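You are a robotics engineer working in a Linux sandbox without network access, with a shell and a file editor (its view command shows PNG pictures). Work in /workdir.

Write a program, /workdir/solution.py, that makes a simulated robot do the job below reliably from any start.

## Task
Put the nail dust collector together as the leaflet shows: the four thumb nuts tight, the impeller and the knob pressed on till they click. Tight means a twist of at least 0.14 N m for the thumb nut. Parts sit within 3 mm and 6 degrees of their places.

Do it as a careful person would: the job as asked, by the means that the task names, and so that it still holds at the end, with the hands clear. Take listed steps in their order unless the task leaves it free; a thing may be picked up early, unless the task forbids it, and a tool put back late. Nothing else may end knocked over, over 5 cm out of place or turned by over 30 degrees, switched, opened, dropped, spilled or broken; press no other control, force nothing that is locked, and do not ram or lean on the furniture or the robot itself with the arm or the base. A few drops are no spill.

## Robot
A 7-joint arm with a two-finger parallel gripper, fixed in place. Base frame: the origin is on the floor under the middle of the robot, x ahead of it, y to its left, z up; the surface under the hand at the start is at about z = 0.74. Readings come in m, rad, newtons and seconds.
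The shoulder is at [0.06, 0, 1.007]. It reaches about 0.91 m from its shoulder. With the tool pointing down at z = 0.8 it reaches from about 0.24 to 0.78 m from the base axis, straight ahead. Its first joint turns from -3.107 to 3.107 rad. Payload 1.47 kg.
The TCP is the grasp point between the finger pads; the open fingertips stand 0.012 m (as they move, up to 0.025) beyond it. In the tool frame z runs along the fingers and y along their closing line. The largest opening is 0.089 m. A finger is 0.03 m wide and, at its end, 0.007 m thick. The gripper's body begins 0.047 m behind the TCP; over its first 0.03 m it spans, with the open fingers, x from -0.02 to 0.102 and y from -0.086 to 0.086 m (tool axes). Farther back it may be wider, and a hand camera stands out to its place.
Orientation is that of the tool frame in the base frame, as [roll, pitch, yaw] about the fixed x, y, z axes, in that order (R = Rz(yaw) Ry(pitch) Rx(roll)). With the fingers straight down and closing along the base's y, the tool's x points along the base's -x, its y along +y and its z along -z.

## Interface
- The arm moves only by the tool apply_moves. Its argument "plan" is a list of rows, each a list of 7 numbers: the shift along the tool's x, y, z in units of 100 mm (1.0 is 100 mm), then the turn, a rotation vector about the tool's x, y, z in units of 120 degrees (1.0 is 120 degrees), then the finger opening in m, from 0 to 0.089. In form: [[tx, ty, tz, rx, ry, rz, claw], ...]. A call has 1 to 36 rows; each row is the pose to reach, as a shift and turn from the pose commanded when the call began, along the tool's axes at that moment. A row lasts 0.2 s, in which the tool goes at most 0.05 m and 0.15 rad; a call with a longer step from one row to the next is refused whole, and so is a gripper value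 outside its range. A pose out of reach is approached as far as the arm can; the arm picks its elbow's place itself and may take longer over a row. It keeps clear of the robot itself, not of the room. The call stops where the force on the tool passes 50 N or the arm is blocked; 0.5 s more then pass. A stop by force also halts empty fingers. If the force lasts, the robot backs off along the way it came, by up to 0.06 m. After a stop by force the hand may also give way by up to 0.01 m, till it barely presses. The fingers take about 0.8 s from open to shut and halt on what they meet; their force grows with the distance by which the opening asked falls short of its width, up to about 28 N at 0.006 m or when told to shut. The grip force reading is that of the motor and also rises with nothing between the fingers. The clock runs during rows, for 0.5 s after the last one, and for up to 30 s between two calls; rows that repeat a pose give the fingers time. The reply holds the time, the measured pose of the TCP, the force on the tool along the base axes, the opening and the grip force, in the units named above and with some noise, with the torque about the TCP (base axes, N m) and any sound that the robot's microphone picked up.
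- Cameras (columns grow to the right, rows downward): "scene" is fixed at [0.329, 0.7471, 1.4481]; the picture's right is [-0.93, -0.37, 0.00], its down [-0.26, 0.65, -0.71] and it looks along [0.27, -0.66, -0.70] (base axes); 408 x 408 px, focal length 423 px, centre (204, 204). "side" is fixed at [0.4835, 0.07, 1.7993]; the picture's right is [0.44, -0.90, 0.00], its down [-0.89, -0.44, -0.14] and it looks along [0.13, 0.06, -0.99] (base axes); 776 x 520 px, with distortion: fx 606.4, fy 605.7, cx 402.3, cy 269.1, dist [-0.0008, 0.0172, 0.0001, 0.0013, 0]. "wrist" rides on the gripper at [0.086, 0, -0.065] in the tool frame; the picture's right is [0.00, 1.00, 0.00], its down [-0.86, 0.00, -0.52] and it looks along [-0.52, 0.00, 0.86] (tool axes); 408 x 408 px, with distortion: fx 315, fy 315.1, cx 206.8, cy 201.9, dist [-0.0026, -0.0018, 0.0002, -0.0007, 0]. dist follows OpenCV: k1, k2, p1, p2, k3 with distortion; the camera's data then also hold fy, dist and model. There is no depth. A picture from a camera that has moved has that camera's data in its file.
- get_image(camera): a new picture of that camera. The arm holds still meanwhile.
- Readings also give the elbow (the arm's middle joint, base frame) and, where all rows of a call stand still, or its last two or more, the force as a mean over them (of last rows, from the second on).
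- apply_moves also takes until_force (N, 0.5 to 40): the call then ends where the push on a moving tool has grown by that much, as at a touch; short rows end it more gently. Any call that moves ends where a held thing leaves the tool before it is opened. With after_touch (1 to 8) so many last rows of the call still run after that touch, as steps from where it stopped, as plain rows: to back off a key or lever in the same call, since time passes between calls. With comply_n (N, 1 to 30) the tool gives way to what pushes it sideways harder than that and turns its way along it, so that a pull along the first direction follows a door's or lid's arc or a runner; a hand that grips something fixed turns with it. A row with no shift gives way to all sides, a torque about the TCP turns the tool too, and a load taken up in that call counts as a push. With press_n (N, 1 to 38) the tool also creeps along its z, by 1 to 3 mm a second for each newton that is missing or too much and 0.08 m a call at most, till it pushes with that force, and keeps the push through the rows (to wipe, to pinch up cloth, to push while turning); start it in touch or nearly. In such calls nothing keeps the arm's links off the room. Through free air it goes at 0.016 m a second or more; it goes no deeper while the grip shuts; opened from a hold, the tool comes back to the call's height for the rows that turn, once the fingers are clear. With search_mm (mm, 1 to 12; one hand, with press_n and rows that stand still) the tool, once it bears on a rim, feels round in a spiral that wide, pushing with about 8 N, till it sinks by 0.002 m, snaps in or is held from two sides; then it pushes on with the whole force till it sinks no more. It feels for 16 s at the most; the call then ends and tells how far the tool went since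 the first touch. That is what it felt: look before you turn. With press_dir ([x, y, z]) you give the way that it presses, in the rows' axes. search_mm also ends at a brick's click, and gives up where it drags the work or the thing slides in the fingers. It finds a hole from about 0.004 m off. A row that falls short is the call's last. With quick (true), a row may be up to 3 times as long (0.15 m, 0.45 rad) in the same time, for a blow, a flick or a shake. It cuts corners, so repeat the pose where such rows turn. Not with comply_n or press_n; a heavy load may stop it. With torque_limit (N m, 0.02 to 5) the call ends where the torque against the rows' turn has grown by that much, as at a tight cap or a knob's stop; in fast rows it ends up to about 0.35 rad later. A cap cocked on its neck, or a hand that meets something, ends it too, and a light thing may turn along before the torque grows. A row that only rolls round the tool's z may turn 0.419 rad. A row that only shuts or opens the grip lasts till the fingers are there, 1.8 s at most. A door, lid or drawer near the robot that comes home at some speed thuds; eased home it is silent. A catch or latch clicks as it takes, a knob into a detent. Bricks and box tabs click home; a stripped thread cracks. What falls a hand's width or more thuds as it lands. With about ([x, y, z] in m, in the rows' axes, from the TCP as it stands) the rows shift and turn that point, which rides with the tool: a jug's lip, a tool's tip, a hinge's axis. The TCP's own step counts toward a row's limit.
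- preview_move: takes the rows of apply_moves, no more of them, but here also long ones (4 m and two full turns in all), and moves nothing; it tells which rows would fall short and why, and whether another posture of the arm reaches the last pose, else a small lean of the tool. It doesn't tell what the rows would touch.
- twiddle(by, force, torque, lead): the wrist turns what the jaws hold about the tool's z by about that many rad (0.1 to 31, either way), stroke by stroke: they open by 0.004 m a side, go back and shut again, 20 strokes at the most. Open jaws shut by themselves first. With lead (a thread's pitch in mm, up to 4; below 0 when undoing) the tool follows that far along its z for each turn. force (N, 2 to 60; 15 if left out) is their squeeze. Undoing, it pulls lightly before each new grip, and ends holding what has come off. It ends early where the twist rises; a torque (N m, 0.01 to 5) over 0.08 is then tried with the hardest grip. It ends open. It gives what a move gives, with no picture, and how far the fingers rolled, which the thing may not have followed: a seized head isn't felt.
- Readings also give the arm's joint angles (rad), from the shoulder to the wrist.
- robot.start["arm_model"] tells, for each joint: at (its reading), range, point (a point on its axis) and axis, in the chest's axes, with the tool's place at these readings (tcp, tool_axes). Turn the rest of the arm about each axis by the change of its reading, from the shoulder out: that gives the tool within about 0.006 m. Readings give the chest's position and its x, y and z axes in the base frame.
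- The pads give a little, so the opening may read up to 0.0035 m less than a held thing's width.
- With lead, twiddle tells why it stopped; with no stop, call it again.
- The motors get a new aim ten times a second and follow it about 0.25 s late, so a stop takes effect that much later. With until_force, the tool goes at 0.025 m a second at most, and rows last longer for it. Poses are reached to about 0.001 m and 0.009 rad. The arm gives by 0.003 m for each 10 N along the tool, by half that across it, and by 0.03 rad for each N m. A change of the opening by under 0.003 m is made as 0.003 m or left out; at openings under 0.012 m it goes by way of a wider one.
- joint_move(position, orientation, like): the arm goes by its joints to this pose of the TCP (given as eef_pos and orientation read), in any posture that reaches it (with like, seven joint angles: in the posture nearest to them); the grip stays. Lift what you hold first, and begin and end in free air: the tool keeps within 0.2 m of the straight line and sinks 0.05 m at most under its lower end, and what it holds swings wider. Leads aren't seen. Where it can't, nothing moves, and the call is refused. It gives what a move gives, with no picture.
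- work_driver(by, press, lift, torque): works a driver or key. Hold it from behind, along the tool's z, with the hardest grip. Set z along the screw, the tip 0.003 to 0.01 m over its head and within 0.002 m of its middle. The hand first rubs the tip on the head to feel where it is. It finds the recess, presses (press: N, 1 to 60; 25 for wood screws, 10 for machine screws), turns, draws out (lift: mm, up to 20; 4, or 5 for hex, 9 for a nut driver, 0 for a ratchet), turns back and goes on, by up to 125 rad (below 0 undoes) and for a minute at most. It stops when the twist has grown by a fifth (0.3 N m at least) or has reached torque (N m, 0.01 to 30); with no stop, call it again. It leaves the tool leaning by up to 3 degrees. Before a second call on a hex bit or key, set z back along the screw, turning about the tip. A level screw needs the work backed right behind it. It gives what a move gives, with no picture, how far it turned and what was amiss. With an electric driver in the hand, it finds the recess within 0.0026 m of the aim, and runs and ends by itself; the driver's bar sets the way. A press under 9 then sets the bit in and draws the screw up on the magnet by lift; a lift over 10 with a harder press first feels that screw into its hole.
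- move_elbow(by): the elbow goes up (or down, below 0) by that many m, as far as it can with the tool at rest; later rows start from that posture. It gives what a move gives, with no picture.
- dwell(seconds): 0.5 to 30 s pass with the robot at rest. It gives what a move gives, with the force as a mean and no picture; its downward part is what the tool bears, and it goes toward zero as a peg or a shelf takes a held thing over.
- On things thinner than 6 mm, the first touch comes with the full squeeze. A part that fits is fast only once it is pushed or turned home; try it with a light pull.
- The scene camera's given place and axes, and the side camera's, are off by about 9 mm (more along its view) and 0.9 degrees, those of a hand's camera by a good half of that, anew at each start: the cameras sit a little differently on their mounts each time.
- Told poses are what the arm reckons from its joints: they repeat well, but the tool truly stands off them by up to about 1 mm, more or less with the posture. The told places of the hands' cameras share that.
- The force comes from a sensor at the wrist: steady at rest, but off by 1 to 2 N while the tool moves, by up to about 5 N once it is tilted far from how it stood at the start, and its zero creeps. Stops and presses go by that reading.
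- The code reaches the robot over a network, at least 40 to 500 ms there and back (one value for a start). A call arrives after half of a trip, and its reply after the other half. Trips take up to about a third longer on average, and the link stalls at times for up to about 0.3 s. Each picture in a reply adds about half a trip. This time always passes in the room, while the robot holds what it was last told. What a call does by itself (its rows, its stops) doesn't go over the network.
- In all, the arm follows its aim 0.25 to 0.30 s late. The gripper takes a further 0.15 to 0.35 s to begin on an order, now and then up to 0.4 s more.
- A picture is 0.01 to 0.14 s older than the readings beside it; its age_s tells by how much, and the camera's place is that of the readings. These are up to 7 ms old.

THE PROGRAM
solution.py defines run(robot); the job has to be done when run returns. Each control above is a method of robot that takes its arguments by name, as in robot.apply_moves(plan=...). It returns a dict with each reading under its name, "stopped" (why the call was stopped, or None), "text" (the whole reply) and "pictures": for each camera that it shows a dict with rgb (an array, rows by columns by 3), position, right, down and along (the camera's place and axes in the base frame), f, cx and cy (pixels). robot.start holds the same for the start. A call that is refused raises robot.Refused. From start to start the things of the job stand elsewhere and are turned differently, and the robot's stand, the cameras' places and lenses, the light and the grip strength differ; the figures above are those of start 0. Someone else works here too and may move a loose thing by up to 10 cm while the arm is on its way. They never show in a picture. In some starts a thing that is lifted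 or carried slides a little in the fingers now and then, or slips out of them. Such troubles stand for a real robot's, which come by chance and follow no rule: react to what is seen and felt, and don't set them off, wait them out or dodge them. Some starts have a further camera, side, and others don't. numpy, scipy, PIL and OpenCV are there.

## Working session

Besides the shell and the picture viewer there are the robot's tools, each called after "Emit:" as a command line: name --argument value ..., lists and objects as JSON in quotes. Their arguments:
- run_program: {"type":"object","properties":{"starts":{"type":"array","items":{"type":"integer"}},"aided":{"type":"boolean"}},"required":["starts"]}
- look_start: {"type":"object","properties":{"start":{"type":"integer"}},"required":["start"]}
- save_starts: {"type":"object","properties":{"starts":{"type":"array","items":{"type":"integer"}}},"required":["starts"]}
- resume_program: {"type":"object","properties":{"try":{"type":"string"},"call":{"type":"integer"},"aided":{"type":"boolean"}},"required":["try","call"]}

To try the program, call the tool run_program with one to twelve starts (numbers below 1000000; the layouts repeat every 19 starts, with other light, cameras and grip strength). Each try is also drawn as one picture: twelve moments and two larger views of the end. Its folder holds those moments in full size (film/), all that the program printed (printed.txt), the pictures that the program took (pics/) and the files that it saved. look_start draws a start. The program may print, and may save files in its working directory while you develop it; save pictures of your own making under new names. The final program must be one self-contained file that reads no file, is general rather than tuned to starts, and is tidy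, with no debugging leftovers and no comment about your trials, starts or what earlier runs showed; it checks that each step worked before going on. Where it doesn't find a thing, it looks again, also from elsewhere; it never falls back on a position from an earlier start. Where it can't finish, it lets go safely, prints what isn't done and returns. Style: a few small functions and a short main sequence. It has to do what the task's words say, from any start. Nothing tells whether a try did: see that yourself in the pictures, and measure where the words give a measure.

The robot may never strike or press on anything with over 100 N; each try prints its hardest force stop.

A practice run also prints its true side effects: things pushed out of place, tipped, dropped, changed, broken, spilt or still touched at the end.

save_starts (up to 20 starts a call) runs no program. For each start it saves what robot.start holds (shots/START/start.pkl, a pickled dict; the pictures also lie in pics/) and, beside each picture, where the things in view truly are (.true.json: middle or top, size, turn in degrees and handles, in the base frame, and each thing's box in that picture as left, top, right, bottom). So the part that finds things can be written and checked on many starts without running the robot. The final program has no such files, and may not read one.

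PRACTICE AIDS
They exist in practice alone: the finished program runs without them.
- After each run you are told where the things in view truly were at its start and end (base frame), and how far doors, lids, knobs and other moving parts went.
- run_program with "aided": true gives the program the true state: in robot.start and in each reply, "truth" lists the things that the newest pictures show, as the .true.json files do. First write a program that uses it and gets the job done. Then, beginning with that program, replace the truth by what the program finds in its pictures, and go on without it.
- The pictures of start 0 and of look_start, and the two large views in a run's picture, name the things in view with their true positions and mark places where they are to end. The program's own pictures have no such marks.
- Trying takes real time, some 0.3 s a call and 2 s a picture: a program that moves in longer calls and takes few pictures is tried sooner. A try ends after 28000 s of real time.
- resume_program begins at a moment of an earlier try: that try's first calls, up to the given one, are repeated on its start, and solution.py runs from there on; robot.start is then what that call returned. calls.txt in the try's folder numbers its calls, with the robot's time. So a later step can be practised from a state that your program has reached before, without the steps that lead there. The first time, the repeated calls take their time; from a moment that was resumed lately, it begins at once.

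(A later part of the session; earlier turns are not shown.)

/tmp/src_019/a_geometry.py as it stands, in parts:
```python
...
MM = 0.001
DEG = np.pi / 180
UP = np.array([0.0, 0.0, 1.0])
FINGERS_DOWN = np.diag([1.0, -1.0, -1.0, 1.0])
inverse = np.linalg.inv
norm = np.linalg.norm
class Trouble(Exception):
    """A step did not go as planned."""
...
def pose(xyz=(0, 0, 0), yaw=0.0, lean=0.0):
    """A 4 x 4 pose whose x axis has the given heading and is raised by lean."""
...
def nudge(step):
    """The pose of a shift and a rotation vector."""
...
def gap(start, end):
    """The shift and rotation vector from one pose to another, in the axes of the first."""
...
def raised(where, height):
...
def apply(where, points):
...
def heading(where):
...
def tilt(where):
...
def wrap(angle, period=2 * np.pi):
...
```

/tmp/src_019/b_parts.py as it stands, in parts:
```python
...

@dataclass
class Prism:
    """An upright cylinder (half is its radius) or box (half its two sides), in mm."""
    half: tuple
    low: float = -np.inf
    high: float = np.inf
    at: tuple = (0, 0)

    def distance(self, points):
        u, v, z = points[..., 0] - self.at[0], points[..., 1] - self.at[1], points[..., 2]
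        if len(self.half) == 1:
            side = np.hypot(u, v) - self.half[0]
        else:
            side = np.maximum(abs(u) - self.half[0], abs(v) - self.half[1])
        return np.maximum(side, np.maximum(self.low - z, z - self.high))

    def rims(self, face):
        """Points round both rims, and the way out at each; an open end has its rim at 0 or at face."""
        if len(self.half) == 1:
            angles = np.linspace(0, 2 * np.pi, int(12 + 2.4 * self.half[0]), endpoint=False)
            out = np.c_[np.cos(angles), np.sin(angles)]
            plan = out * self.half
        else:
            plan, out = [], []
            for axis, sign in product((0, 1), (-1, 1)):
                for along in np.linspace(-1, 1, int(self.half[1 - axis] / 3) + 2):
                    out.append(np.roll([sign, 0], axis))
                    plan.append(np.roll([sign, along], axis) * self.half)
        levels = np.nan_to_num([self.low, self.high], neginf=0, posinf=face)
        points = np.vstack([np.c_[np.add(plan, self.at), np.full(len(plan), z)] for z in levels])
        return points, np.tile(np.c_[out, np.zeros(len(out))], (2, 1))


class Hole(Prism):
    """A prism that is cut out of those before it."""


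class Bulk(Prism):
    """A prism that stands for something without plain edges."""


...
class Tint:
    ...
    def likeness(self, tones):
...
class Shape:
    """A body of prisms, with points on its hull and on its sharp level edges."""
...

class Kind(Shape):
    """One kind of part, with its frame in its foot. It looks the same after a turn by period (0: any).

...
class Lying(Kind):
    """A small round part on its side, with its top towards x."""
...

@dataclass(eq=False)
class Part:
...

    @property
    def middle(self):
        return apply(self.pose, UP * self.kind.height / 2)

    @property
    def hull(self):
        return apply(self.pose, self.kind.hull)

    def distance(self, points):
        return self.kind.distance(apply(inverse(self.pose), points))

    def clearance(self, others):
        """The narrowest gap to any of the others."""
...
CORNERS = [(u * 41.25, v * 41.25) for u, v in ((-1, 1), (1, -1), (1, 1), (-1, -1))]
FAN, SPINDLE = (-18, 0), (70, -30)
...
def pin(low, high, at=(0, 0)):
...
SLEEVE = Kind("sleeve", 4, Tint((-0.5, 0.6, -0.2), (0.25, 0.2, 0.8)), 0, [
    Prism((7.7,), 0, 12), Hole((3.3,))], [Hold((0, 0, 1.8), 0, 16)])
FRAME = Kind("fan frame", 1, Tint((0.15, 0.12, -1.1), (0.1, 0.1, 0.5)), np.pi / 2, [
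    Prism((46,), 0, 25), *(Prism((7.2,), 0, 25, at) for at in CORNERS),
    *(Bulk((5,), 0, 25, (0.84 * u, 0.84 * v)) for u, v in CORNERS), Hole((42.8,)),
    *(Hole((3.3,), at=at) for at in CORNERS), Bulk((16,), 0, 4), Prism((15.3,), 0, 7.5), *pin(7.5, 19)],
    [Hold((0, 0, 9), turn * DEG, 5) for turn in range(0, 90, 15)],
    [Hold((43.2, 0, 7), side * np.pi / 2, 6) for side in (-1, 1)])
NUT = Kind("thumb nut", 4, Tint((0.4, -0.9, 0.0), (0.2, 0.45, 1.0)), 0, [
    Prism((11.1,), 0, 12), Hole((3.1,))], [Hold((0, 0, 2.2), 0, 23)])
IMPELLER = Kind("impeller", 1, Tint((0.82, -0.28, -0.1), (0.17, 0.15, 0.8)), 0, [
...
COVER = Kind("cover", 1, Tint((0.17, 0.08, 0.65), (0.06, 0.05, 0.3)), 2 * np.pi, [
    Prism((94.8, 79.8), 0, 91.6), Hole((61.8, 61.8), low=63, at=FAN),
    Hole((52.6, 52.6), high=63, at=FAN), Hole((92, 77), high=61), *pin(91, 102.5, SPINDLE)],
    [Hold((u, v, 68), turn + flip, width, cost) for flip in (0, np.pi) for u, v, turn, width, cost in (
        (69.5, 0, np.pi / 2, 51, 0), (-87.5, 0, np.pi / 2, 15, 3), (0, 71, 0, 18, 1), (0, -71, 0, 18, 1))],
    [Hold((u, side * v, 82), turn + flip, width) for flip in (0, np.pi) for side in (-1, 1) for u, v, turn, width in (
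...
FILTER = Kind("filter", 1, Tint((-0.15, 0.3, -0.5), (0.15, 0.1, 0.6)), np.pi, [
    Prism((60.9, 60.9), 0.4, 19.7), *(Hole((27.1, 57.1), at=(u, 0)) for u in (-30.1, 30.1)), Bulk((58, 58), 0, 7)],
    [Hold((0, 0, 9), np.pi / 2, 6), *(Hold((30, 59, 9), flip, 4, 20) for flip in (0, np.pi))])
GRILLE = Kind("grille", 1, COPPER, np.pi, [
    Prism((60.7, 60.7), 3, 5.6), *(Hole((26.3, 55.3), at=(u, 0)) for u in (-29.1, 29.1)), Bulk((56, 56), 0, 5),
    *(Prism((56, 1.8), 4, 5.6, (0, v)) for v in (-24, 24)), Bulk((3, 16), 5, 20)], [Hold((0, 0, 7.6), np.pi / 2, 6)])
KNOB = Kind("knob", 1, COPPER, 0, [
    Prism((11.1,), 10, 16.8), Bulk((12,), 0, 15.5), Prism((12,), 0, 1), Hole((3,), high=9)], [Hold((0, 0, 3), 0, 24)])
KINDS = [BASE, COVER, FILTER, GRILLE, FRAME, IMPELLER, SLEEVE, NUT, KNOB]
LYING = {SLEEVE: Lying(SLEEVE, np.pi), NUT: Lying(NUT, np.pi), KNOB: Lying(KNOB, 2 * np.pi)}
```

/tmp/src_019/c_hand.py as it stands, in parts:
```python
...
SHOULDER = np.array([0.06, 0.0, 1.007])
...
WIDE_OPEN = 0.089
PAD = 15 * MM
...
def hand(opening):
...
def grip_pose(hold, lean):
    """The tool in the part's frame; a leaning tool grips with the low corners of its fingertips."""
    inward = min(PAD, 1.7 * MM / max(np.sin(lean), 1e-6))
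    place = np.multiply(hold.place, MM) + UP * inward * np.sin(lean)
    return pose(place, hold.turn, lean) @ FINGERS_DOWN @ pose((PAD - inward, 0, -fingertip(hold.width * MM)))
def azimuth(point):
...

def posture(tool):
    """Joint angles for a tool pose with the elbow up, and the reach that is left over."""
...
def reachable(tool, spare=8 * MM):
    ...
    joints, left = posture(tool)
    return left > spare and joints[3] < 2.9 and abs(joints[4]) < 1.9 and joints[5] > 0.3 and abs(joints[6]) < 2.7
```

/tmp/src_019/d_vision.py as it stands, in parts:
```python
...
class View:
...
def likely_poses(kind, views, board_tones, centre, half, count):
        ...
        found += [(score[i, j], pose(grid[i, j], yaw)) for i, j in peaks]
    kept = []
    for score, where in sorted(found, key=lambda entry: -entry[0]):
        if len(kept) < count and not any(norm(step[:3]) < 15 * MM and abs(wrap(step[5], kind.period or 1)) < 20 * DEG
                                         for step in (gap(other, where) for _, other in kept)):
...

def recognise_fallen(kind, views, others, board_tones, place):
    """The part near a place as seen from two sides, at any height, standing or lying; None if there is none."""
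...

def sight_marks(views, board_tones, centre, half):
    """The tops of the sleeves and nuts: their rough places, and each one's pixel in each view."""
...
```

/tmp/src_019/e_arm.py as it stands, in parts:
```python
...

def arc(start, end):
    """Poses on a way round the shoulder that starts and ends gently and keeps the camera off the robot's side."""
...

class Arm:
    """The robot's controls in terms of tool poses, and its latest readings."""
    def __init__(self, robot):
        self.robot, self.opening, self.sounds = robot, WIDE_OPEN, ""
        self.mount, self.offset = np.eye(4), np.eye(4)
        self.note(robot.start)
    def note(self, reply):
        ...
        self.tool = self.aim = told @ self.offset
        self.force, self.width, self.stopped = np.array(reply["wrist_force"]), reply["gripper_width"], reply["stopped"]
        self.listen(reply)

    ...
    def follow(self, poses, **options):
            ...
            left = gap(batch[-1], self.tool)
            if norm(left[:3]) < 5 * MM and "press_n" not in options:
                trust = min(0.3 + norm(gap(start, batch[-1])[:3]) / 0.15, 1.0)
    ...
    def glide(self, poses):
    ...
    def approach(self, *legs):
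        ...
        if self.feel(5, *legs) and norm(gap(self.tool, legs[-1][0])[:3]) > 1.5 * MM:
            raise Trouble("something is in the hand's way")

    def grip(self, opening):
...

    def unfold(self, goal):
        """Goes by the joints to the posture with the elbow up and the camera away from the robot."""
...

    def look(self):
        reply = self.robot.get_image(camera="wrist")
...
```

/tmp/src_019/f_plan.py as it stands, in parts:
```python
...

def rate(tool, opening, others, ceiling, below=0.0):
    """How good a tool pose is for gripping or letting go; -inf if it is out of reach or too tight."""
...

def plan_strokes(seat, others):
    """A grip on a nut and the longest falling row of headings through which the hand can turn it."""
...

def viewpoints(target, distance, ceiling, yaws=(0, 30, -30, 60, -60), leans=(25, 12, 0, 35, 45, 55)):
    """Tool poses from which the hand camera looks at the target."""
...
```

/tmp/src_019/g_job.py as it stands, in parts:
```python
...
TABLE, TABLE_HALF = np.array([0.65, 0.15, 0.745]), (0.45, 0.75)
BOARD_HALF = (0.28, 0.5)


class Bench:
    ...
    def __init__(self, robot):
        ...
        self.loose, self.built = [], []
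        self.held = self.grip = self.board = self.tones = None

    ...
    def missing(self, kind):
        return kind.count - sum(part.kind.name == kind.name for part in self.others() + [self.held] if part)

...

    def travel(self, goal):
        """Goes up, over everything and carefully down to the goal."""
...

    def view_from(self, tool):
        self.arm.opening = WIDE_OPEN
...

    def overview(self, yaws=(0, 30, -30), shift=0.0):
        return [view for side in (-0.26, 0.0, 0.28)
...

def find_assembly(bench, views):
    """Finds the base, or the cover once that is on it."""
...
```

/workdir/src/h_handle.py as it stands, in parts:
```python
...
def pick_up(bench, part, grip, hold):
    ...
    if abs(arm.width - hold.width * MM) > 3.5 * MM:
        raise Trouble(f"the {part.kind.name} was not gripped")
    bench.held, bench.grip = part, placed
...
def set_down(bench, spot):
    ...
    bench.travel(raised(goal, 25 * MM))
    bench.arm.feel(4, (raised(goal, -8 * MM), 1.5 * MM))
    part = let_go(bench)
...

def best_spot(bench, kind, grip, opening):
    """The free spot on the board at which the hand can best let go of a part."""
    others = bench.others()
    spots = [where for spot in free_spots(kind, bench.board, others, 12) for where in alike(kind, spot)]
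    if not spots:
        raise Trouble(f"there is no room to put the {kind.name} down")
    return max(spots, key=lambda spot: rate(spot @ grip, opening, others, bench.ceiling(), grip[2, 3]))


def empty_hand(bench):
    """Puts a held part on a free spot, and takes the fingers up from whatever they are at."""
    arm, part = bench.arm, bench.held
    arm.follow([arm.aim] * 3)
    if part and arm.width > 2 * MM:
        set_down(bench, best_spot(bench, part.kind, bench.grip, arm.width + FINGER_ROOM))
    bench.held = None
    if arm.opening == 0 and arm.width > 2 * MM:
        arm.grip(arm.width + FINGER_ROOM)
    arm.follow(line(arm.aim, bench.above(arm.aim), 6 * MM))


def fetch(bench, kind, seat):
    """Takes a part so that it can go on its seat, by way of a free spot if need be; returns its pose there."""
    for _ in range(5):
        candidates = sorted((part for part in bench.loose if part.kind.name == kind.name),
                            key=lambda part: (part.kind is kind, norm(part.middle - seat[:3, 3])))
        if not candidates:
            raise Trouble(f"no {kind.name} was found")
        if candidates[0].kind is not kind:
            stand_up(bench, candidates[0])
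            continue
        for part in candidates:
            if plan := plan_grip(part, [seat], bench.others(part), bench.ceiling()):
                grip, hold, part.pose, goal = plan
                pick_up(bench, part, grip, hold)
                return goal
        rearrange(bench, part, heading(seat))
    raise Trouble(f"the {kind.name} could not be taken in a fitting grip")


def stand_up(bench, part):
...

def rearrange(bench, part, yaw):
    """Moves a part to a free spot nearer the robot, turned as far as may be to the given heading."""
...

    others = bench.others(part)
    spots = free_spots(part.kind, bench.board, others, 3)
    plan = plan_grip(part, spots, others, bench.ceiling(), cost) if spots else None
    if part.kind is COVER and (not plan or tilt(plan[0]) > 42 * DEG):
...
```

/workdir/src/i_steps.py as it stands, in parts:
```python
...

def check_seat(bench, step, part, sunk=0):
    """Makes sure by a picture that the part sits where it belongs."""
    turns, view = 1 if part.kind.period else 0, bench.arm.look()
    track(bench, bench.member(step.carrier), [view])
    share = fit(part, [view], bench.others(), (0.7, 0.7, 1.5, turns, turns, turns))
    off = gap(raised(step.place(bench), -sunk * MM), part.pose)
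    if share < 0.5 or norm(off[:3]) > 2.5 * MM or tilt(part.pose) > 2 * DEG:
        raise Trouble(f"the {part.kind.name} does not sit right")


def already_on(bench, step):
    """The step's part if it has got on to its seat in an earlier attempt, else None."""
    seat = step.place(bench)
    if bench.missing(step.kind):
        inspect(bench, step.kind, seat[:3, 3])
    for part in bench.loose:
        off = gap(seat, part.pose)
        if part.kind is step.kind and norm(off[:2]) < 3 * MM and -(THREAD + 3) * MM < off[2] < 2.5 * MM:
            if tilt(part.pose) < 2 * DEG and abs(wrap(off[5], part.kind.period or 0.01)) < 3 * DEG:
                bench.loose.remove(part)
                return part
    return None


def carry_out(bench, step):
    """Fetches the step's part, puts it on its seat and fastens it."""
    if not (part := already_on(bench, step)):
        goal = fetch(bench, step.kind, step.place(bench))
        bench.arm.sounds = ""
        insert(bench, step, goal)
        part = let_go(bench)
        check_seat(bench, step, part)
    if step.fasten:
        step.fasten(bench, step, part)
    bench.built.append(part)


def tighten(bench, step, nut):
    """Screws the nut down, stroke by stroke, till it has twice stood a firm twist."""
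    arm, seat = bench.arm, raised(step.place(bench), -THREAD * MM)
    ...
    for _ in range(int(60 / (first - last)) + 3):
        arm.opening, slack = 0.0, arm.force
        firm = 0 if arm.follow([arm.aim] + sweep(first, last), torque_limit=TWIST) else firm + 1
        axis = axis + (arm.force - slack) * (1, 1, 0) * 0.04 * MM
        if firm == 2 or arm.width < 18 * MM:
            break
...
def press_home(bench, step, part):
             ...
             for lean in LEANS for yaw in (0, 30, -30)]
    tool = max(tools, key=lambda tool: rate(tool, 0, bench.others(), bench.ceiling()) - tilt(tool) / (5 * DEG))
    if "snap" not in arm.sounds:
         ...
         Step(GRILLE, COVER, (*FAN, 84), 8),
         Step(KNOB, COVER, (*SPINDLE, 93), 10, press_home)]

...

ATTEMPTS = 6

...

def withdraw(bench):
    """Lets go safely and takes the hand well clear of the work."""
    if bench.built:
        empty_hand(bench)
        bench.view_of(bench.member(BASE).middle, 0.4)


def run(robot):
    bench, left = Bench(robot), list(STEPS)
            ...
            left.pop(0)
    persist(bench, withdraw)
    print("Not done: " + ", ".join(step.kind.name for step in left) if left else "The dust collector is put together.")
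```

```bash
cd /workdir; python - <<'EOF'
import re
def sub(path, old, new, count=1):
    s=open(path).read()
    assert s.count(old)>=1, (path, old[:60])
    assert count!=1 or s.count(old)==1, (path, 'multi', old[:60])
    open(path,'w').write(s.replace(old,new))
def between(path, a, b, new):
    s=open(path).read(); i=s.index(a); j=s.index(b,i) if b else len(s)
    open(path,'w').write(s[:i]+new+s[j:])

B='src/b_parts.py'
between(B,'class Kind(Shape):','@dataclass(eq=False)','''@dataclass
class Hold:
    """Where a part can be gripped: the fingers' lowest place (mm), their heading and the width between them.

    inset scales how far from the pads' edge the part is taken."""
    place: tuple
    turn: float
    width: float
    cost: float = 0.0
    inset: float = 1.0


def pinches(width, levels, turn=0.0):
    """Holds across a small part: low and central, or for tight places higher up and at the pads' edges."""
    return [Hold((0, 0, level), turn, width, 6 * rank + 6 * (inset != 1), inset)
            for rank, level in enumerate(levels) for inset in (1.0, 0.3, 1.7)]


class Kind(Shape):
    """One kind of part, with its frame in its foot. It looks the same after a turn by period (0: any).

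    It is lifted by its holds and may be dragged by its handles."""

    def __init__(self, name, count, tint, period, prisms, holds=(), handles=()):
        super().__init__(prisms)
        self.name, self.count, self.tint, self.period, self.upright = name, count, tint, period, self
        self.holds, self.handles = holds, [*holds, *handles]


class Toppled(Kind):
    """A small round part that has gone over towards x by a quarter turn from the way it stood before."""

    def __init__(self, before, period):
        self.name, self.upright, self.before, self.period = before.name, before.upright, before, period
        self.height = np.ptp(before.hull[:, 0])
        self.roll = pose((-before.height / 2, 0, self.height / 2), lean=-np.pi / 2)
        self.hull, self.edges = apply(self.roll, before.hull), apply(self.roll, before.edges)
        self.tangents, self.facing = before.tangents @ self.roll[:3, :3].T, before.facing
        self.radius, widths = norm(self.hull[:, :2], axis=1).max(), np.ptp(self.hull, axis=0) / MM
        self.holds = self.handles = [hold for turn in range(4 if period else 1) for hold in
                                     pinches(widths[1 - turn % 2], (1.8, 0.38 * widths[2]), turn * np.pi / 2)]

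    def distance(self, points):
        return self.before.distance(apply(inverse(self.roll), points))


''')
sub(B,'''    Prism((7.7,), 0, 12), Hole((3.3,))], [Hold((0, 0, 1.8), 0, 16)])''','''    Prism((7.7,), 0, 12), Hole((3.3,))], pinches(16, (1.8, 6)))''')
sub(B,'''    *(Hole((3.3,), at=at) for at in CORNERS), Bulk((16,), 0, 4), Prism((15.3,), 0, 7.5), *pin(7.5, 19)],''',
'''    *(Hole((3.3,), at=at) for at in CORNERS), Bulk((43, 2), 0, 3), Bulk((2, 43), 0, 3), Bulk((16,), 0, 4),
    Prism((15.3,), 0, 7.5), *pin(7.5, 19)],''')
sub(B,'''    Prism((11.1,), 0, 12), Hole((3.1,))], [Hold((0, 0, 2.2), 0, 23)])''','''    Prism((11.1,), 3.2, 12), Prism((7,), 0, 12), Hole((3.1,))], pinches(23, (2.2, 6.5)))''')
sub(B,'''    Prism((11.1,), 10, 16.8), Bulk((12,), 0, 15.5), Prism((12,), 0, 1), Hole((3,), high=9)], [Hold((0, 0, 3), 0, 24)])''',
'''    Prism((11.1,), 10, 16.8), Bulk((11.9,), 0, 15.5), Prism((11.9,), 0, 1), Hole((3.5,), high=9)], pinches(24, (3, 9)))''')
sub(B,'''LYING = {SLEEVE: Lying(SLEEVE, np.pi), NUT: Lying(NUT, np.pi), KNOB: Lying(KNOB, 2 * np.pi)}
''','''LYING = [Toppled(SLEEVE, np.pi), Toppled(NUT, 2 * np.pi), Toppled(KNOB, 2 * np.pi)]
TOPPLED = LYING + [Toppled(kind, 0) for kind in LYING[1:]]
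''')

C='src/c_hand.py'
sub(C,'''    inward = min(PAD, 1.7 * MM / max(np.sin(lean), 1e-6))
    place = np.multiply(hold.place, MM) + UP * inward * np.sin(lean)''','''    inward = hold.inset * min(PAD, 1.7 * MM / max(np.sin(lean), 1e-6))
    place = np.multiply(hold.place, MM) + UP * inward * abs(np.sin(lean))''')
sub(C,'joints[3] < 2.9','joints[3] < 2.72')
sub(C,'''def posture(tool):''','''HOME = pose((0.45, 0.15, 1.03), azimuth((0.45, 0.15))) @ FINGERS_DOWN


def posture(tool):''')

D='src/d_vision.py'
between(D,'def recognise_fallen(','def sight_marks','''def unexplained(kind, views, others):
    """The views without the known parts that have much the same colour as this kind."""
    hulls = [part.hull for part in others if kind.tint.likeness(np.float32(part.kind.upright.tint.middle)) > 0.1]
    return [view.without(hulls) for view in views]


def rests(part, others, level):
    """Whether the part could lie there: on the table, the board or another part, and inside none."""
    foot = part.hull[:, 2].min() - level
    room = part.clearance(others)
    return foot > -12 * MM and (foot < 3 * MM or room < 4 * MM) and room > -3 * MM


def recognise_fallen(kind, views, others, board_tones, guess, level):
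    """The part near a guessed pose as seen from two sides, at any height and whichever way up; None if there is none."""
    ways = [way for way in TOPPLED if way.upright is kind]
    plain, patches, parts = unexplained(kind, views, others), [], [Part(kind, guess)]
    for height in level + np.arange(-16, 105, 4) * MM:
        patches += likely_poses(kind, plain, board_tones, np.r_[guess[:2, 3], height], [kind.radius + 0.07] * 2, 2)
    for _, where in distinct(kind, patches, 2) if ways else sorted(patches, key=lambda patch: -patch[0])[:4]:
        parts += [Part(way, where @ pose(UP * (0.85 * kind.face - way.height / 2) * bool(ways), yaw))
                  for way in [kind] + ways for yaw in np.arange(0, bool(ways) * way.period + 0.01, 31 * DEG)]
    found = [(0.7, None)]
    for part, give in product(parts, (0, 8) if ways else (4,)):
        part = copy(part)
        share = fit(part, views, others, (2, 2, 3, give, give, 12 if ways and part.kind.period else give))
        if rests(part, others, level):
            found.append((share - 0.01 * give, part))
    return max(found, key=lambda entry: entry[0])[1]


''')
sub(D,'''    kept = []
    for score, where in sorted(found, key=lambda entry: -entry[0]):
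        if len(kept)''','''    return distinct(kind, found, count)


def distinct(kind, scored, count):
    """The best of the scored poses that differ clearly from one another."""
    kept = []
    for score, where in sorted(scored, key=lambda entry: -entry[0]):
        if len(kept)''')

E='src/e_arm.py'
between(E,'def arc(start, end):','class Arm:','''def slant(tool):
    """What is left of a tool pose without its place and heading."""
    return inverse(pose(tool[:3, 3], heading(tool))) @ tool


def arc(start, end):
    """Poses on a way round the shoulder that starts and ends gently and keeps the camera off the robot's side."""
    def polar(tool):
        swing = azimuth(tool[:3, 3])
        return np.array([swing, norm((tool[:3, 3] - SHOULDER)[:2]), tool[2, 3], wrap(heading(tool) - swing)])

    first, change, turn = polar(start), polar(end) - polar(start), gap(slant(start), slant(end))
    count = int(max(norm(change[:3]) / 0.028, (abs(change[0] + change[3]) + norm(turn)) / 0.09)) + 2
    poses = []
    for share in (1 - np.cos(np.linspace(0, np.pi, count + 1)[1:])) / 2:
        swing, radius, height, yaw = first + share * change
        place = [SHOULDER[0] + radius * np.cos(swing), SHOULDER[1] + radius * np.sin(swing), height]
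        poses.append(pose(place, swing + yaw) @ slant(start) @ nudge(turn * share))
    return poses


def passage(start, end):
    """An arc with the tool's slant changed on the way, first or last, whichever suits the arm best."""
    stops = [here @ inverse(slant(here)) @ slant(there) for here, there in ((start, end), (end, start))]
    ways = [arc(start, end)] + [arc(start, stop) + arc(stop, end) for stop in stops]
    return min(ways, key=lambda way: sum(not reachable(tool, 0) for tool in way))


''')
sub(E,'''        self.robot, self.opening, self.sounds = robot, WIDE_OPEN, ""
''','''        self.robot, self.opening, self.sounds, self.snags = robot, WIDE_OPEN, "", []
''')
sub(E,'''        self.force, self.width, self.stopped = np.array(reply["wrist_force"]), reply["gripper_width"], reply["stopped"]
''','''        self.joints, self.width, self.stopped = reply["joint angles"], reply["gripper_width"], reply["stopped"]
''')
sub(E,'''            if norm(left[:3]) < 5 * MM and "press_n" not in options:''','''            if "torque_limit" in options:
                self.aim = batch[-1]
            elif norm(left[:3]) < 5 * MM and "press_n" not in options:''')
sub(E,'''            raise Trouble("something is in the hand's way")
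''','''            self.balk("something is in the hand's way")

    def balk(self, reason):
        """Gives up at this pose and remembers it, so that another is tried next."""
        self.snags.append(self.tool)
        raise Trouble(reason)
''')
between(E,'    def unfold(self, goal):','    def look(self):','''    @property
    def contorted(self):
        return abs(self.joints[2]) > 1.0 or abs(self.joints[4]) > 2.3 or self.joints[5] < 0

    def unfold(self):
        """Goes by the joints to the home pose, with the elbow up and the camera away from the robot."""
        angles = Rotation.from_matrix(HOME[:3, :3]).as_euler("xyz")
        self.note(self.robot.joint_move(position=HOME[:3, 3].tolist(), orientation=angles.tolist(),
                                        like=posture(HOME)[0].tolist()))

''')

F='src/f_plan.py'
between(F,'def rate(','def plan_strokes','''def rate(bench, tool, opening, part=None, below=0.0):
    """How good a tool pose is for gripping or letting go of the part; -inf if it is out of reach or too tight."""
    if not (reachable(tool) and reachable(overhead(tool, bench.ceiling(), below), 4 * MM)):
        return -np.inf
    obstacles, room = bench.others(part) + [bench.slab], []
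    for height in (0.8, 5, 25):
        room.append(Part(hand(opening), raised(tool, height * MM)).clearance(obstacles))
        if room[-1] < MM:
            return -np.inf
    joints, left = posture(tool)
    snags = sum(norm((snag - tool)[:2, 3]) < 6 * MM and norm(gap(snag, tool)[3:]) < 20 * DEG for snag in bench.arm.snags)
    return (min(*room[1:], 6 * MM) / MM + min(left, 30 * MM) / (8 * MM) + 3 * min(joints[5], 0.7)
            - 0.4 * abs(joints[6]) - 8 * snags)


def plan_grip(bench, part, seats, cost=lambda where: 0.0):
    """The best way to take a part and to put it on one of the seats: (grip, hold, its pose now, its pose then).

    With no seats it is only to be dragged."""
    best, best_score = None, -np.inf
    for hold, lean in product(part.kind.holds if seats else part.kind.handles, LEANS):
        bonus = -hold.cost - lean / (5 * DEG)
        if bonus + 24 < best_score:
            continue
        grip, opening = grip_pose(hold, lean), hold.width * MM + FINGER_ROOM

        def merit(where):
            return rate(bench, where @ grip, opening, part, grip[2, 3] if seats else 0.0)

        now = max(alike(part.kind, part.pose), key=merit)
        if bonus + merit(now) + 12 > best_score:
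            then = max([where for seat in seats for where in alike(part.kind, seat)] or [now],
                       key=lambda where: merit(where) - cost(where))
            if (score := merit(now) + merit(then) - cost(then) + bonus) > best_score:
                best, best_score = (grip, hold, now, then), score
    return best


''')
sub(F,'leans=(25, 12, 0, 35, 45, 55)','leans=(25, 12, 0, 35, 45)')

G='src/g_job.py'
sub(G,'''BOARD_HALF = (0.28, 0.5)
''','''BOARD_HALF = (0.28, 0.5)
OUTLOOKS = (((0, 30, -30), 0.0), ((50, 30, 0), -0.13), ((-50, -30, 0), 0.1))
''')
sub(G,'self.held = self.grip = self.board = self.tones = None','self.held = self.grip = self.board = self.slab = self.tones = None')
sub(G,'''sum(part.kind.name == kind.name for part in''','''sum(part.kind.upright is kind for part in''')
between(G,'    def travel(self, goal):','    def view_from','''    def go_home(self):
        start = self.above(self.arm.aim)
        self.arm.follow(line(self.arm.aim, start, 6 * MM) + passage(start, HOME))
        if self.arm.contorted:
            self.arm.unfold()

    def travel(self, goal):
        """Goes up, over everything and carefully down to the goal."""
        if self.arm.contorted and not self.held:
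            self.go_home()
        start, end = self.above(self.arm.aim), self.above(goal)
        self.arm.glide(line(self.arm.aim, start, 15 * MM) + passage(start, end))
        if end[2, 3] > goal[2, 3] + MM:
            self.arm.approach((goal, 5 * MM))

''')
between(G,'    def overview(self','def find_assembly','''    def overview(self, yaws, shift):
        return [view for side in (-0.26, 0.0, 0.28)
                for view in self.view_of(self.centre + (shift, side, 0), 0.44, yaws=yaws)]


def get_ready(bench):
    """Finds the board, measures how the hand camera sits and finds the parts."""
    arm, bench.loose, bench.built = bench.arm, [], []
    arm.mount = arm.offset = np.eye(4)
    bench.board, _ = find_board([View(picture) for name, picture in arm.robot.start["pictures"].items()
                                 if name != "wrist"], TABLE, TABLE_HALF)
    arm.unfold()
    views = bench.overview(*OUTLOOKS[0])
    bench.board, bench.tones = find_board(views, bench.centre, BOARD_HALF)
    middle = np.r_[np.median(sight_marks(views, bench.tones, bench.centre, BOARD_HALF)[0], axis=0), bench.centre[2]]
    for yaw in (130, 60, -60, -130):
        views += bench.view_of(middle, 0.29, yaws=[yaw, 0.8 * yaw], leans=(10, 0, 20, 30))
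    marks, sightings = sight_marks(views, bench.tones, bench.centre, BOARD_HALF)
    arm.mount, arm.offset, level = calibrate(views, marks, sightings, bench.centre[2])
    arm.tool = arm.aim = arm.tool @ arm.offset
    bench.board, _ = find_board(views, np.r_[bench.centre[:2], level], BOARD_HALF)
    bench.slab = Part(Shape([Prism(tuple(np.ptp(bench.board, axis=0)[:2] / (2 * MM) + 4), -8, 0)]), pose(bench.centre))
    if not find_assembly(bench, views):
        take_stock(bench)
    for kind in KINDS[1:]:
        bench.loose += recognise(kind, views, bench.others(), bench.tones, bench.centre, BOARD_HALF)[:kind.count]
    for kind in KINDS[1:]:
        search(bench, kind)


def take_stock(bench):
    """Checks where the assembly is, and forgets the loose parts that are no longer where they were."""
    for outlook in OUTLOOKS:
        views = bench.overview(*outlook)
        if find_assembly(bench, views):
            bench.loose = [part for part in bench.loose if fit(part, views, bench.built, (1, 1, 0.3, 0, 0, 0.5)) > 0.65]
            return
    raise Trouble("the base was not found")


def search(bench, kind):
    """Looks from more and more sides for missing parts, going to each patch of their colour that is not accounted for."""
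    for outlook in OUTLOOKS:
        views = unexplained(kind, bench.overview(*outlook), bench.others()) if bench.missing(kind) else []
        patches = [patch for view in views for patch in
                   likely_poses(kind, [view], bench.tones, bench.centre + (0.04, 0, 0), (0.25, 0.62), kind.count + 1)]
        for _, where in distinct(kind, patches, bench.missing(kind) + 2):
            inspect(bench, kind, where)


def inspect(bench, kind, guess):
    """Looks for a missing part near a guessed pose, from two sides."""
    views, across = [], pose(yaw=azimuth(guess[:3, 3]))[:3, 1]
    for side in (-1, 1) if bench.missing(kind) else ():
        views += bench.view_of(guess[:3, 3] + 0.04 * side * across, 0.2 + kind.radius,
                               yaws=np.multiply((50, 25, 0), side), leans=(12, 25, 0, 35, 45))
    if len(views) == 2 and (part := recognise_fallen(kind, views, bench.others(), bench.tones, guess, bench.centre[2])):
        bench.loose.append(part)


''')

H='src/h_handle.py'
sub(H,'''        raise Trouble(f"the {part.kind.name} was not gripped")''','''        arm.balk(f"the {part.kind.name} was not gripped")''')
between(H,'def best_spot(','def rearrange','''def best_spot(bench, kind, grip, opening):
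    """The free spot on the board at which the hand can best let go of a part."""
    spots = [where for spot in free_spots(kind, bench.board, bench.others(), 12) for where in alike(kind, spot)]
    if not spots:
        raise Trouble(f"there is no room to put the {kind.name} down")
    return max(spots, key=lambda spot: rate(bench, spot @ grip, opening, below=grip[2, 3]))


def empty_hand(bench):
    """Puts a held part on a free spot, and takes the hand up and away from whatever it is at."""
    arm, part = bench.arm, bench.held
    arm.follow([arm.aim] * 3)
    if part and arm.width > 2 * MM:
        set_down(bench, best_spot(bench, part.kind, bench.grip, arm.width + FINGER_ROOM))
    bench.held = None
    if arm.opening == 0 and arm.width > 2 * MM:
        arm.grip(arm.width + FINGER_ROOM)
    bench.go_home()


def fetch(bench, kind, seat):
    """Takes a part so that it can go on its seat, by way of a free spot if need be; returns its pose there."""
    for _ in range(7):
        candidates = sorted((part for part in bench.loose if part.kind.upright is kind),
                            key=lambda part: (part.kind is kind, norm(part.middle - seat[:3, 3])))
        if not candidates:
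            raise Trouble(f"no {kind.name} was found")
        if candidates[0].kind is not kind:
            tip_back(bench, candidates[0])
            continue
        for part in candidates:
            if plan := plan_grip(bench, part, [seat]):
                grip, hold, part.pose, goal = plan
                pick_up(bench, part, grip, hold)
                return goal
        rearrange(bench, part, heading(seat))
    raise Trouble(f"the {kind.name} could not be taken in a fitting grip")


def tip_back(bench, part):
    """Takes a toppled part and leans it back at a free spot, so far that it settles a quarter turn nearer upright."""
    first, last, inset = (0, 55, 0.4) if part.kind in LYING else (-15, 63, 1.0)
    hold = Hold((0, 0, 1.5), 0, part.kind.holds[0].width, inset=inset)
    grip, opening = grip_pose(hold, first * DEG), hold.width * MM + FINGER_ROOM
    part.pose = max(alike(part.kind, part.pose), key=lambda where: rate(bench, where @ grip, opening, part))
    if rate(bench, part.pose @ grip, opening, part) < 0:
        return rearrange(bench, part, 0.0)
    pick_up(bench, part, grip, hold)
    tipped = pose(UP * 8 * MM, lean=(last - first - 90) * DEG) @ inverse(part.kind.roll)
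    spot = best_spot(bench, part.kind.before, tipped @ grip, opening)
    set_down(bench, spot @ tipped)
    bench.loose.remove(part)
    inspect(bench, part.kind.upright, spot)


''')
sub(H,'''    bench.arm.feel(4, (raised(goal, -8 * MM), 1.5 * MM))''','''    bench.arm.feel(4, (raised(goal, -12 * MM), 1.5 * MM))''')
sub(H,'''    others = bench.others(part)
    spots = free_spots(part.kind, bench.board, others, 3)
    plan = plan_grip(part, spots, others, bench.ceiling(), cost) if spots else None''','''    spots = free_spots(part.kind, bench.board, bench.others(part), 3)
    plan = plan_grip(bench, part, spots, cost) if spots else None''')
sub(H,'''    others = bench.others(part)
    plan = plan_grip(part, [], others, bench.ceiling())''','''    others, plan = bench.others(part), plan_grip(bench, part, [])''')

I='src/i_steps.py'
between(I,'def check_seat(','def tighten','''def check_seat(bench, step, part, sunk=0):
    """Makes sure by a picture that the part sits where it belongs."""
    turns, view = 1 if part.kind.period else 0, bench.arm.look()
    seated = inverse(step.place(bench)) @ part.pose
    track(bench, bench.member(step.carrier), [view], 1.5)
    part.pose = step.place(bench) @ seated
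    share = fit(part, [view], bench.others(), (0.7, 0.7, 1.5, turns, turns, turns))
    off = gap(raised(step.place(bench), -sunk * MM), part.pose)
    if share < 0.5 or max(norm(off[:2]), abs(off[2])) > 2.5 * MM or tilt(part.pose) > 2 * DEG:
        raise Trouble(f"the {part.kind.name} does not sit right")


def already_on(bench, step):
    """The step's part if it has got on to its seat in an earlier attempt, else None."""
    for part in bench.loose:
        off = gap(step.place(bench), part.pose)
        if part.kind is step.kind and norm(off[:2]) < 3 * MM and -(THREAD + 3) * MM < off[2] < 2.5 * MM:
            if tilt(part.pose) < 2 * DEG and abs(wrap(off[5], part.kind.period or 0.01)) < 3 * DEG:
                bench.loose.remove(part)
                return part
    return None


def carry_out(bench, step):
    """Fetches the step's part, puts it on its seat and fastens it."""
    inspect(bench, step.kind, step.place(bench))
    search(bench, step.kind)
    if not (part := already_on(bench, step)):
        goal = fetch(bench, step.kind, step.place(bench))
        bench.arm.sounds = ""
        insert(bench, step, goal)
        part = let_go(bench)
        check_seat(bench, step, part)
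    if step.fasten:
        step.fasten(bench, step, part)
    bench.built.append(part)


''')
sub(I,'''        arm.opening, slack = 0.0, arm.force
        firm = 0 if arm.follow([arm.aim] + sweep(first, last), torque_limit=TWIST) else firm + 1
        axis = axis + (arm.force - slack) * (1, 1, 0) * 0.04 * MM
''','''        arm.opening = 0.0
        firm = 0 if arm.follow([arm.aim] + sweep(first, last), torque_limit=TWIST) else firm + 1
        axis = axis + (arm.tool - arm.aim)[:3, 3] * (0.5, 0.5, 0)
''')
sub(I,'rate(tool, 0, bench.others(), bench.ceiling())','rate(bench, tool, 0)')
sub(I,'Step(KNOB, COVER, (*SPINDLE, 93), 10, press_home)','Step(KNOB, COVER, (*SPINDLE, 94), 9, press_home)')
sub(I,'ATTEMPTS = 6','ATTEMPTS = 12')
between(I,'def withdraw(','def run(','')
sub(I,'''    persist(bench, withdraw)
''','''    if bench.built:
        persist(bench, empty_hand)
''')
EOF
python - <<'EOF'
import sys; sys.path.insert(0,'/workdir/dev')
from data import *
for k in [NUT,KNOB]+TOPPLED: print(k.name,k.period,round(k.height,4),round(k.radius,4),len(k.edges),k.hull.min(0).round(4),k.hull.max(0).round(4),[round(h.width,1) for h in k.holds[::6]], NUT.face)
EOF
```

```text
thumb nut 0 0.012 0.0111 142 [-0.0111 -0.0111  0.    ] [0.0111 0.0111 0.012 ] [23] 0.012
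knob 0 0.0168 0.0119 118 [-0.0119 -0.0119  0.    ] [0.0119 0.0119 0.0168] [24] 0.012
sleeve 3.141592653589793 0.0154 0.0097 98 [-0.006  -0.0077  0.    ] [0.006  0.0077 0.0154] [np.float64(15.3), np.float64(12.0), np.float64(15.3), np.float64(12.0)] 0.012
thumb nut 6.283185307179586 0.0222 0.0126 142 [-0.006  -0.0111  0.    ] [0.006  0.0111 0.0222] [np.float64(22.1), np.float64(12.0), np.float64(22.1), np.float64(12.0)] 0.012
knob 6.283185307179586 0.0238 0.0146 118 [-0.0084 -0.0119  0.    ] [0.0084 0.0119 0.0238] [np.float64(23.8), np.float64(16.8), np.float64(23.8), np.float64(16.8)] 0.012
thumb nut 0 0.012 0.0111 142 [-0.0111 -0.0111  0.    ] [0.0111 0.0111 0.012 ] [np.float64(22.1)] 0.012
knob 0 0.0168 0.0119 118 [-0.0119 -0.0119  0.    ] [0.0119 0.0119 0.0168] [np.float64(23.8)] 0.012
```

```bash
cd /workdir; cat > dev/t_insp.py <<'EOF'
import sys,time; sys.path.insert(0,'/workdir/dev')
from data import *
import data
N={k.name:k for k in KINDS}|{k.name+'_L':k for k in LYING}|{k.name+'_I':k for k in TOPPLED[3:]}
def nm(k): return k.name+('_L' if k in LYING else '_I' if k in TOPPLED else '')
_fit=data.fit; log=[]
def spy(part,views,others,spread,axes=np.eye(4)):
    s=_fit(part,views,others,spread,axes); log.append((s,nm(part.kind),spread[3],part)); return s
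data.fit=spy
for run in sys.argv[1:]:
    run,*only=run.split(':')
    L=pickle.load(open(f'/workdir/runs/{run}/log.pkl','rb')); d=pickle.load(open(f'/workdir/runs/{run}/state_r.pkl','rb'))
    for i,p in enumerate(L):
        if 'inspect' not in p or only and str(i) not in only: continue
        q=p['inspect']; kind=N[q['kind']]
        if kind in (COVER,FILTER,GRILLE,FRAME) and not only: continue
        vs=[View(x,d['mount'],toolof(x)@d['offset'],x['o']['gripper_width']) for x in L[i-1:i+1]]
        others=[Part(N[n],T) for n,T in q['others']]; log.clear(); t=time.time()
        guess=q['guess'] if 'guess' in q else pose(q['place']); level=d['board'][0,2]
        part=data.recognise_fallen(kind,vs,others,d['tones'],guess,level)
        T=[t for x in L[i-1:i+1] for t in x['truth'] or [] if any(n in t['name'] and k is kind for n,k in KD.items()) and all(norm(o.middle-t['centre'])>.005 for o in others if o.kind.upright is kind)]
        T=min(T,key=lambda t:norm(t['centre'][:2]-guess[:2,3])) if T else None
        best={}
        for s,n,g,pp in log:
            if rests(pp,others,level): best[n[-2:] if '_' in n else 'U',g]=max(best.get((n[-2:] if '_' in n else 'U',g),0),s)
        ok = (part is None and (T is None or norm(T['centre'][:2]-guess[:2,3])>.07)) or (part and T and norm(part.middle-T['centre'])<.003 and (abs({'_L':90,'_I':180}.get(nm(part.kind)[-2:],0)-T['tilt'])<20 or kind is SLEEVE and T['tilt']==180 and part.kind is SLEEVE))
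        print('ok ' if ok else 'BAD',run[4:],i,part and (nm(part.kind),(part.middle*1000).round().astype(int).tolist(),f'y{heading(part.pose)/DEG:.0f} t{tilt(part.pose)/DEG:.0f}'),T and (T['centre'],T['yaw'],T['tilt']),' '.join(f'{k[0][-1]}{k[1]}:{v*100:.0f}' for k,v in sorted(best.items())),f'{time.time()-t:.0f}s',flush=True)
EOF
(python dev/t_insp.py 019_start0 019_start10 019_start12 019_start1 019_start2 > /tmp/o1 2>&1 &  python dev/t_insp.py 019_start3 019_start4 019_start6 019_start7 019_start9 > /tmp/o2 2>&1; wait); cat /tmp/o1 /tmp/o2 | tr -d "'" | sed 's/, /,/g; s/start/s/' | cut -c1-170 | head -90
```

```text
ok  s0 12 (sleeve,[712,159,774],y0 t0) ([0.714,0.158,0.774],-141.0,0) U0:96 U8:95 L0:55 L8:62 2s
BAD s0 43 (thumb nut,[548,70,752],y0 t0) ([0.549,0.068,0.754],137.0,180) U0:84 U8:84 I0:83 I8:81 L0:59 L8:64 7s
BAD s0 54 (thumb nut,[675,80,809],y0 t0) ([0.676,0.079,0.811],90.0,180) U0:88 U8:87 I0:88 I8:88 L0:60 L8:60 7s
BAD s0 59 (thumb nut,[675,79,808],y0 t0) ([0.676,0.079,0.811],-68.0,180) U0:87 U8:86 I0:85 I8:86 L0:52 L8:60 6s
ok  s10 18 (sleeve,[603,72,775],y0 t0) ([0.602,0.071,0.774],-41.0,180) U0:96 U8:96 L0:53 L8:62 2s
ok  s10 64 (thumb nut,[623,161,814],y0 t0) ([0.622,0.16,0.814],34.0,0) U0:93 U8:94 I0:55 I8:54 L0:47 L8:52 7s
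ok  s10 107 (knob_I,[422,-106,749],y0 t0) ([0.422,-0.107,0.748],142.0,180) U0:78 U8:76 I0:90 I8:87 L0:53 L8:58 5s
ok  s10 109 None ([0.422,-0.107,0.748],142.0,180)  6s
ok  s10 111 None ([0.422,-0.107,0.748],142.0,180) U0:30 U8:40 6s
ok  s10 116 (knob_I,[422,-106,749],y0 t0) ([0.422,-0.107,0.748],142.0,180) U0:72 U8:82 I0:80 I8:80 L0:51 L8:61 5s
ok  s10 122 (knob_I,[422,-106,749],y0 t0) ([0.422,-0.107,0.748],142.0,180) U0:75 U8:75 I0:87 I8:83 L0:51 L8:53 4s
ok  s10 128 (knob_I,[422,-106,749],y0 t0) ([0.422,-0.107,0.748],142.0,180) U0:73 U8:72 I0:81 I8:81 L0:50 L8:53 5s
ok  s12 12 (sleeve,[510,269,754],y0 t0) ([0.51,0.268,0.754],-22.0,0) U0:93 U8:93 L0:50 L8:59 3s
ok  s12 51 None ([0.655,0.079,0.813],68.0,0) U8:36 5s
ok  s12 53 None ([0.655,0.079,0.813],68.0,0) U0:25 U8:31 5s
ok  s12 55 (thumb nut,[656,80,812],y0 t0) ([0.655,0.079,0.813],68.0,0) U0:96 U8:97 I0:62 I8:65 L0:52 L8:57 6s
ok  s12 65 (thumb nut,[572,163,815],y0 t0) ([0.571,0.161,0.815],119.0,0) U0:97 U8:97 I0:59 I8:57 L0:44 L8:49 6s
ok  s12 70 (thumb nut,[569,163,813],y0 t0) ([0.568,0.161,0.814],173.0,0) U0:95 U8:96 I0:61 I8:61 L0:48 L8:52 6s
ok  s12 75 (thumb nut,[566,162,813],y0 t0) ([0.566,0.161,0.812],133.0,0) U0:95 U8:95 I0:60 I8:58 L0:52 L8:53 6s
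ok  s12 103 (knob,[578,36,863],y0 t0) ([0.578,0.035,0.863],71.0,0) U0:91 U8:93 I0:67 I8:72 L0:52 L8:63 4s
ok  s12 105 (knob,[579,36,862],y0 t0) ([0.578,0.035,0.863],71.0,0) U0:95 U8:83 I0:69 I8:73 L0:56 L8:63 4s
ok  s12 107 None ([0.578,0.035,0.863],71.0,0) U0:32 U8:35 I8:33 L0:28 5s
BAD s12 113 None ([0.578,0.035,0.863],71.0,0) U0:0 U8:0 I0:0 I8:0 1s
ok  s12 115 (knob,[579,36,862],y0 t0) ([0.578,0.035,0.863],71.0,0) U0:89 U8:91 I0:67 L0:55 L8:58 4s
BAD s12 120 None ([0.578,0.035,0.863],71.0,0) L0:0 L8:0 1s
ok  s12 122 (knob,[579,36,863],y0 t0) ([0.578,0.035,0.863],71.0,0) U0:88 U8:92 I0:64 L0:54 L8:57 4s
ok  s1 12 (sleeve_L,[502,377,757],y50 t0) ([0.503,0.375,0.756],139.0,90) U0:46 U8:50 L0:82 L8:82 3s
ok  s1 23 (sleeve,[564,275,774],y0 t0) ([0.565,0.275,0.774],-108.0,0) U0:92 U8:91 L0:65 L8:57 1s
ok  s1 37 (sleeve,[644,271,775],y0 t0) ([0.645,0.27,0.774],173.0,0) U0:97 U8:97 L0:70 L8:57 1s
ok  s1 47 (sleeve,[574,364,774],y0 t0) ([0.575,0.362,0.774],80.0,0) U0:95 U8:94 L0:57 L8:62 1s
ok  s2 72 (knob,[736,233,864],y0 t0) ([0.735,0.233,0.863],-75.0,0) U0:90 U8:91 I0:69 I8:66 L0:56 L8:58 2s
ok  s3 17 (sleeve_L,[843,189,749],y115 t0) ([0.843,0.188,0.748],-157.0,90) U0:48 U8:55 L0:87 L8:86 3s
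ok  s3 29 (sleeve_L,[582,202,757],y86 t0) ([0.581,0.201,0.756],177.0,90) U0:49 U8:53 L0:85 L8:85 3s
ok  s3 40 (sleeve,[674,61,754],y0 t0) ([0.674,0.061,0.754],-112.0,0) U0:95 U8:96 L0:64 L8:63 3s
ok  s3 46 (sleeve,[675,-22,755],y0 t0) ([0.675,-0.023,0.754],-25.0,0) U0:94 U8:94 L0:53 L8:66 3s
ok  s3 52 (sleeve,[624,302,755],y0 t0) ([0.625,0.3,0.754],83.0,0) U0:94 U8:94 L0:55 L8:66 3s
ok  s3 64 (sleeve,[688,40,754],y0 t0) ([0.688,0.04,0.754],-19.0,0) U0:96 U8:96 L0:66 L8:73 3s
BAD s3 84 None ([0.86,0.244,0.753],-38.0,120) U0:60 U8:64 I0:48 I8:61 L0:59 L8:64 7s
ok  s3 86 None ([0.86,0.244,0.753],-38.0,120) U0:36 U8:37 5s
ok  s3 88 None ([0.86,0.244,0.753],-38.0,120) U0:35 U8:36 I0:27 I8:32 L0:62 L8:65 6s
BAD s3 94 None ([0.86,0.244,0.753],-38.0,120) U0:61 U8:61 I0:55 I8:60 L0:58 L8:64 7s
ok  s3 96 None ([0.86,0.244,0.753],-38.0,120) U0:32 U8:31 L0:44 L8:52 6s
BAD s3 98 (thumb nut_L,[287,365,747],y1 t0) ([0.86,0.244,0.753],-38.0,120) U0:33 U8:38 I0:27 I8:36 L0:72 L8:32 6s
ok  s4 12 (sleeve,[659,207,774],y0 t0) ([0.658,0.208,0.774],-82.0,0) U0:95 U8:94 L0:54 L8:56 2s
ok  s4 22 (sleeve,[627,128,774],y0 t0) ([0.627,0.129,0.774],-100.0,0) U0:96 U8:95 L0:66 L8:64 1s
ok  s4 28 (sleeve,[709,128,774],y0 t0) ([0.709,0.129,0.774],-143.0,0) U0:97 U8:96 L0:57 L8:66 2s
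ok  s4 34 (sleeve,[597,218,774],y0 t0) ([0.596,0.219,0.774],-81.0,0) U0:93 U8:93 L0:56 L8:61 2s
BAD s4 62 (thumb nut_L,[664,115,780],y80 t9) ([0.664,0.118,0.779],167.0,90) U0:59 U8:63 I0:50 I8:54 L0:65 L8:84 4s
ok  s4 64 None ([0.664,0.118,0.779],167.0,90) U0:26 U8:30 6s
ok  s4 66 None ([0.664,0.118,0.779],167.0,90) U0:36 U8:45 L0:32 L8:27 6s
ok  s4 68 None ([0.664,0.118,0.779],167.0,90) U0:21 U8:22 6s
ok  s4 70 None ([0.664,0.118,0.779],167.0,90) U0:40 U8:43 5s
ok  s4 75 (thumb nut_L,[665,117,779],y-102 t0) ([0.664,0.118,0.779],167.0,90) U0:47 U8:52 I0:46 I8:49 L0:77 L8:78 4s
BAD s4 80 (thumb nut_L,[665,115,780],y81 t10) ([0.664,0.118,0.779],167.0,90) U0:56 U8:70 I0:56 I8:61 L0:68 L8:86 4s
ok  s6 12 (sleeve_L,[717,131,776],y108 t0) ([0.718,0.13,0.776],-162.0,90) U8:49 L0:76 L8:78 2s
ok  s6 24 (sleeve_L,[582,111,756],y17 t0) ([0.582,0.112,0.756],-168.0,90) U0:46 U8:55 L0:73 L8:75 3s
ok  s6 35 (sleeve_L,[738,157,777],y96 t0) ([0.739,0.157,0.776],4.0,90) U0:47 U8:48 L0:75 L8:74 2s
ok  s6 46 (sleeve_L,[671,112,776],y130 t0) ([0.671,0.113,0.776],-176.0,90) U0:44 U8:56 L0:76 L8:76 1s
ok  s7 12 (sleeve,[708,210,775],y0 t0) ([0.709,0.211,0.774],-89.0,0) U0:97 U8:97 L0:56 L8:59 1s
ok  s7 18 (sleeve,[600,137,775],y0 t0) ([0.601,0.138,0.774],53.0,0) U0:93 U8:95 L0:65 L8:66 2s
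ok  s7 28 (sleeve,[684,136,774],y0 t0) ([0.685,0.137,0.774],54.0,0) U0:89 U8:89 L0:58 L8:68 1s
ok  s7 38 (sleeve,[625,211,774],y0 t0) ([0.627,0.212,0.774],-29.0,0) U0:96 U8:96 L0:50 L8:69 1s
ok  s7 62 (thumb nut,[626,129,817],y0 t0) ([0.627,0.129,0.817],-112.0,0) U0:93 U8:92 I0:58 I8:58 L0:36 L8:36 6s
ok  s7 76 (impeller,[532,286,762],y0 t2) ([0.533,0.286,0.761],-97.0,0) U4:100 0s
ok  s9 46 (thumb nut,[753,226,811],y0 t0) ([0.753,0.227,0.811],88.0,0) U0:96 U8:96 I0:71 I8:70 L0:48 L8:53 5s
ok  s9 56 (thumb nut,[671,311,812],y0 t0) ([0.671,0.312,0.812],22.0,0) U0:99 U8:97 I0:63 I8:62 L0:52 L8:56 6s
```

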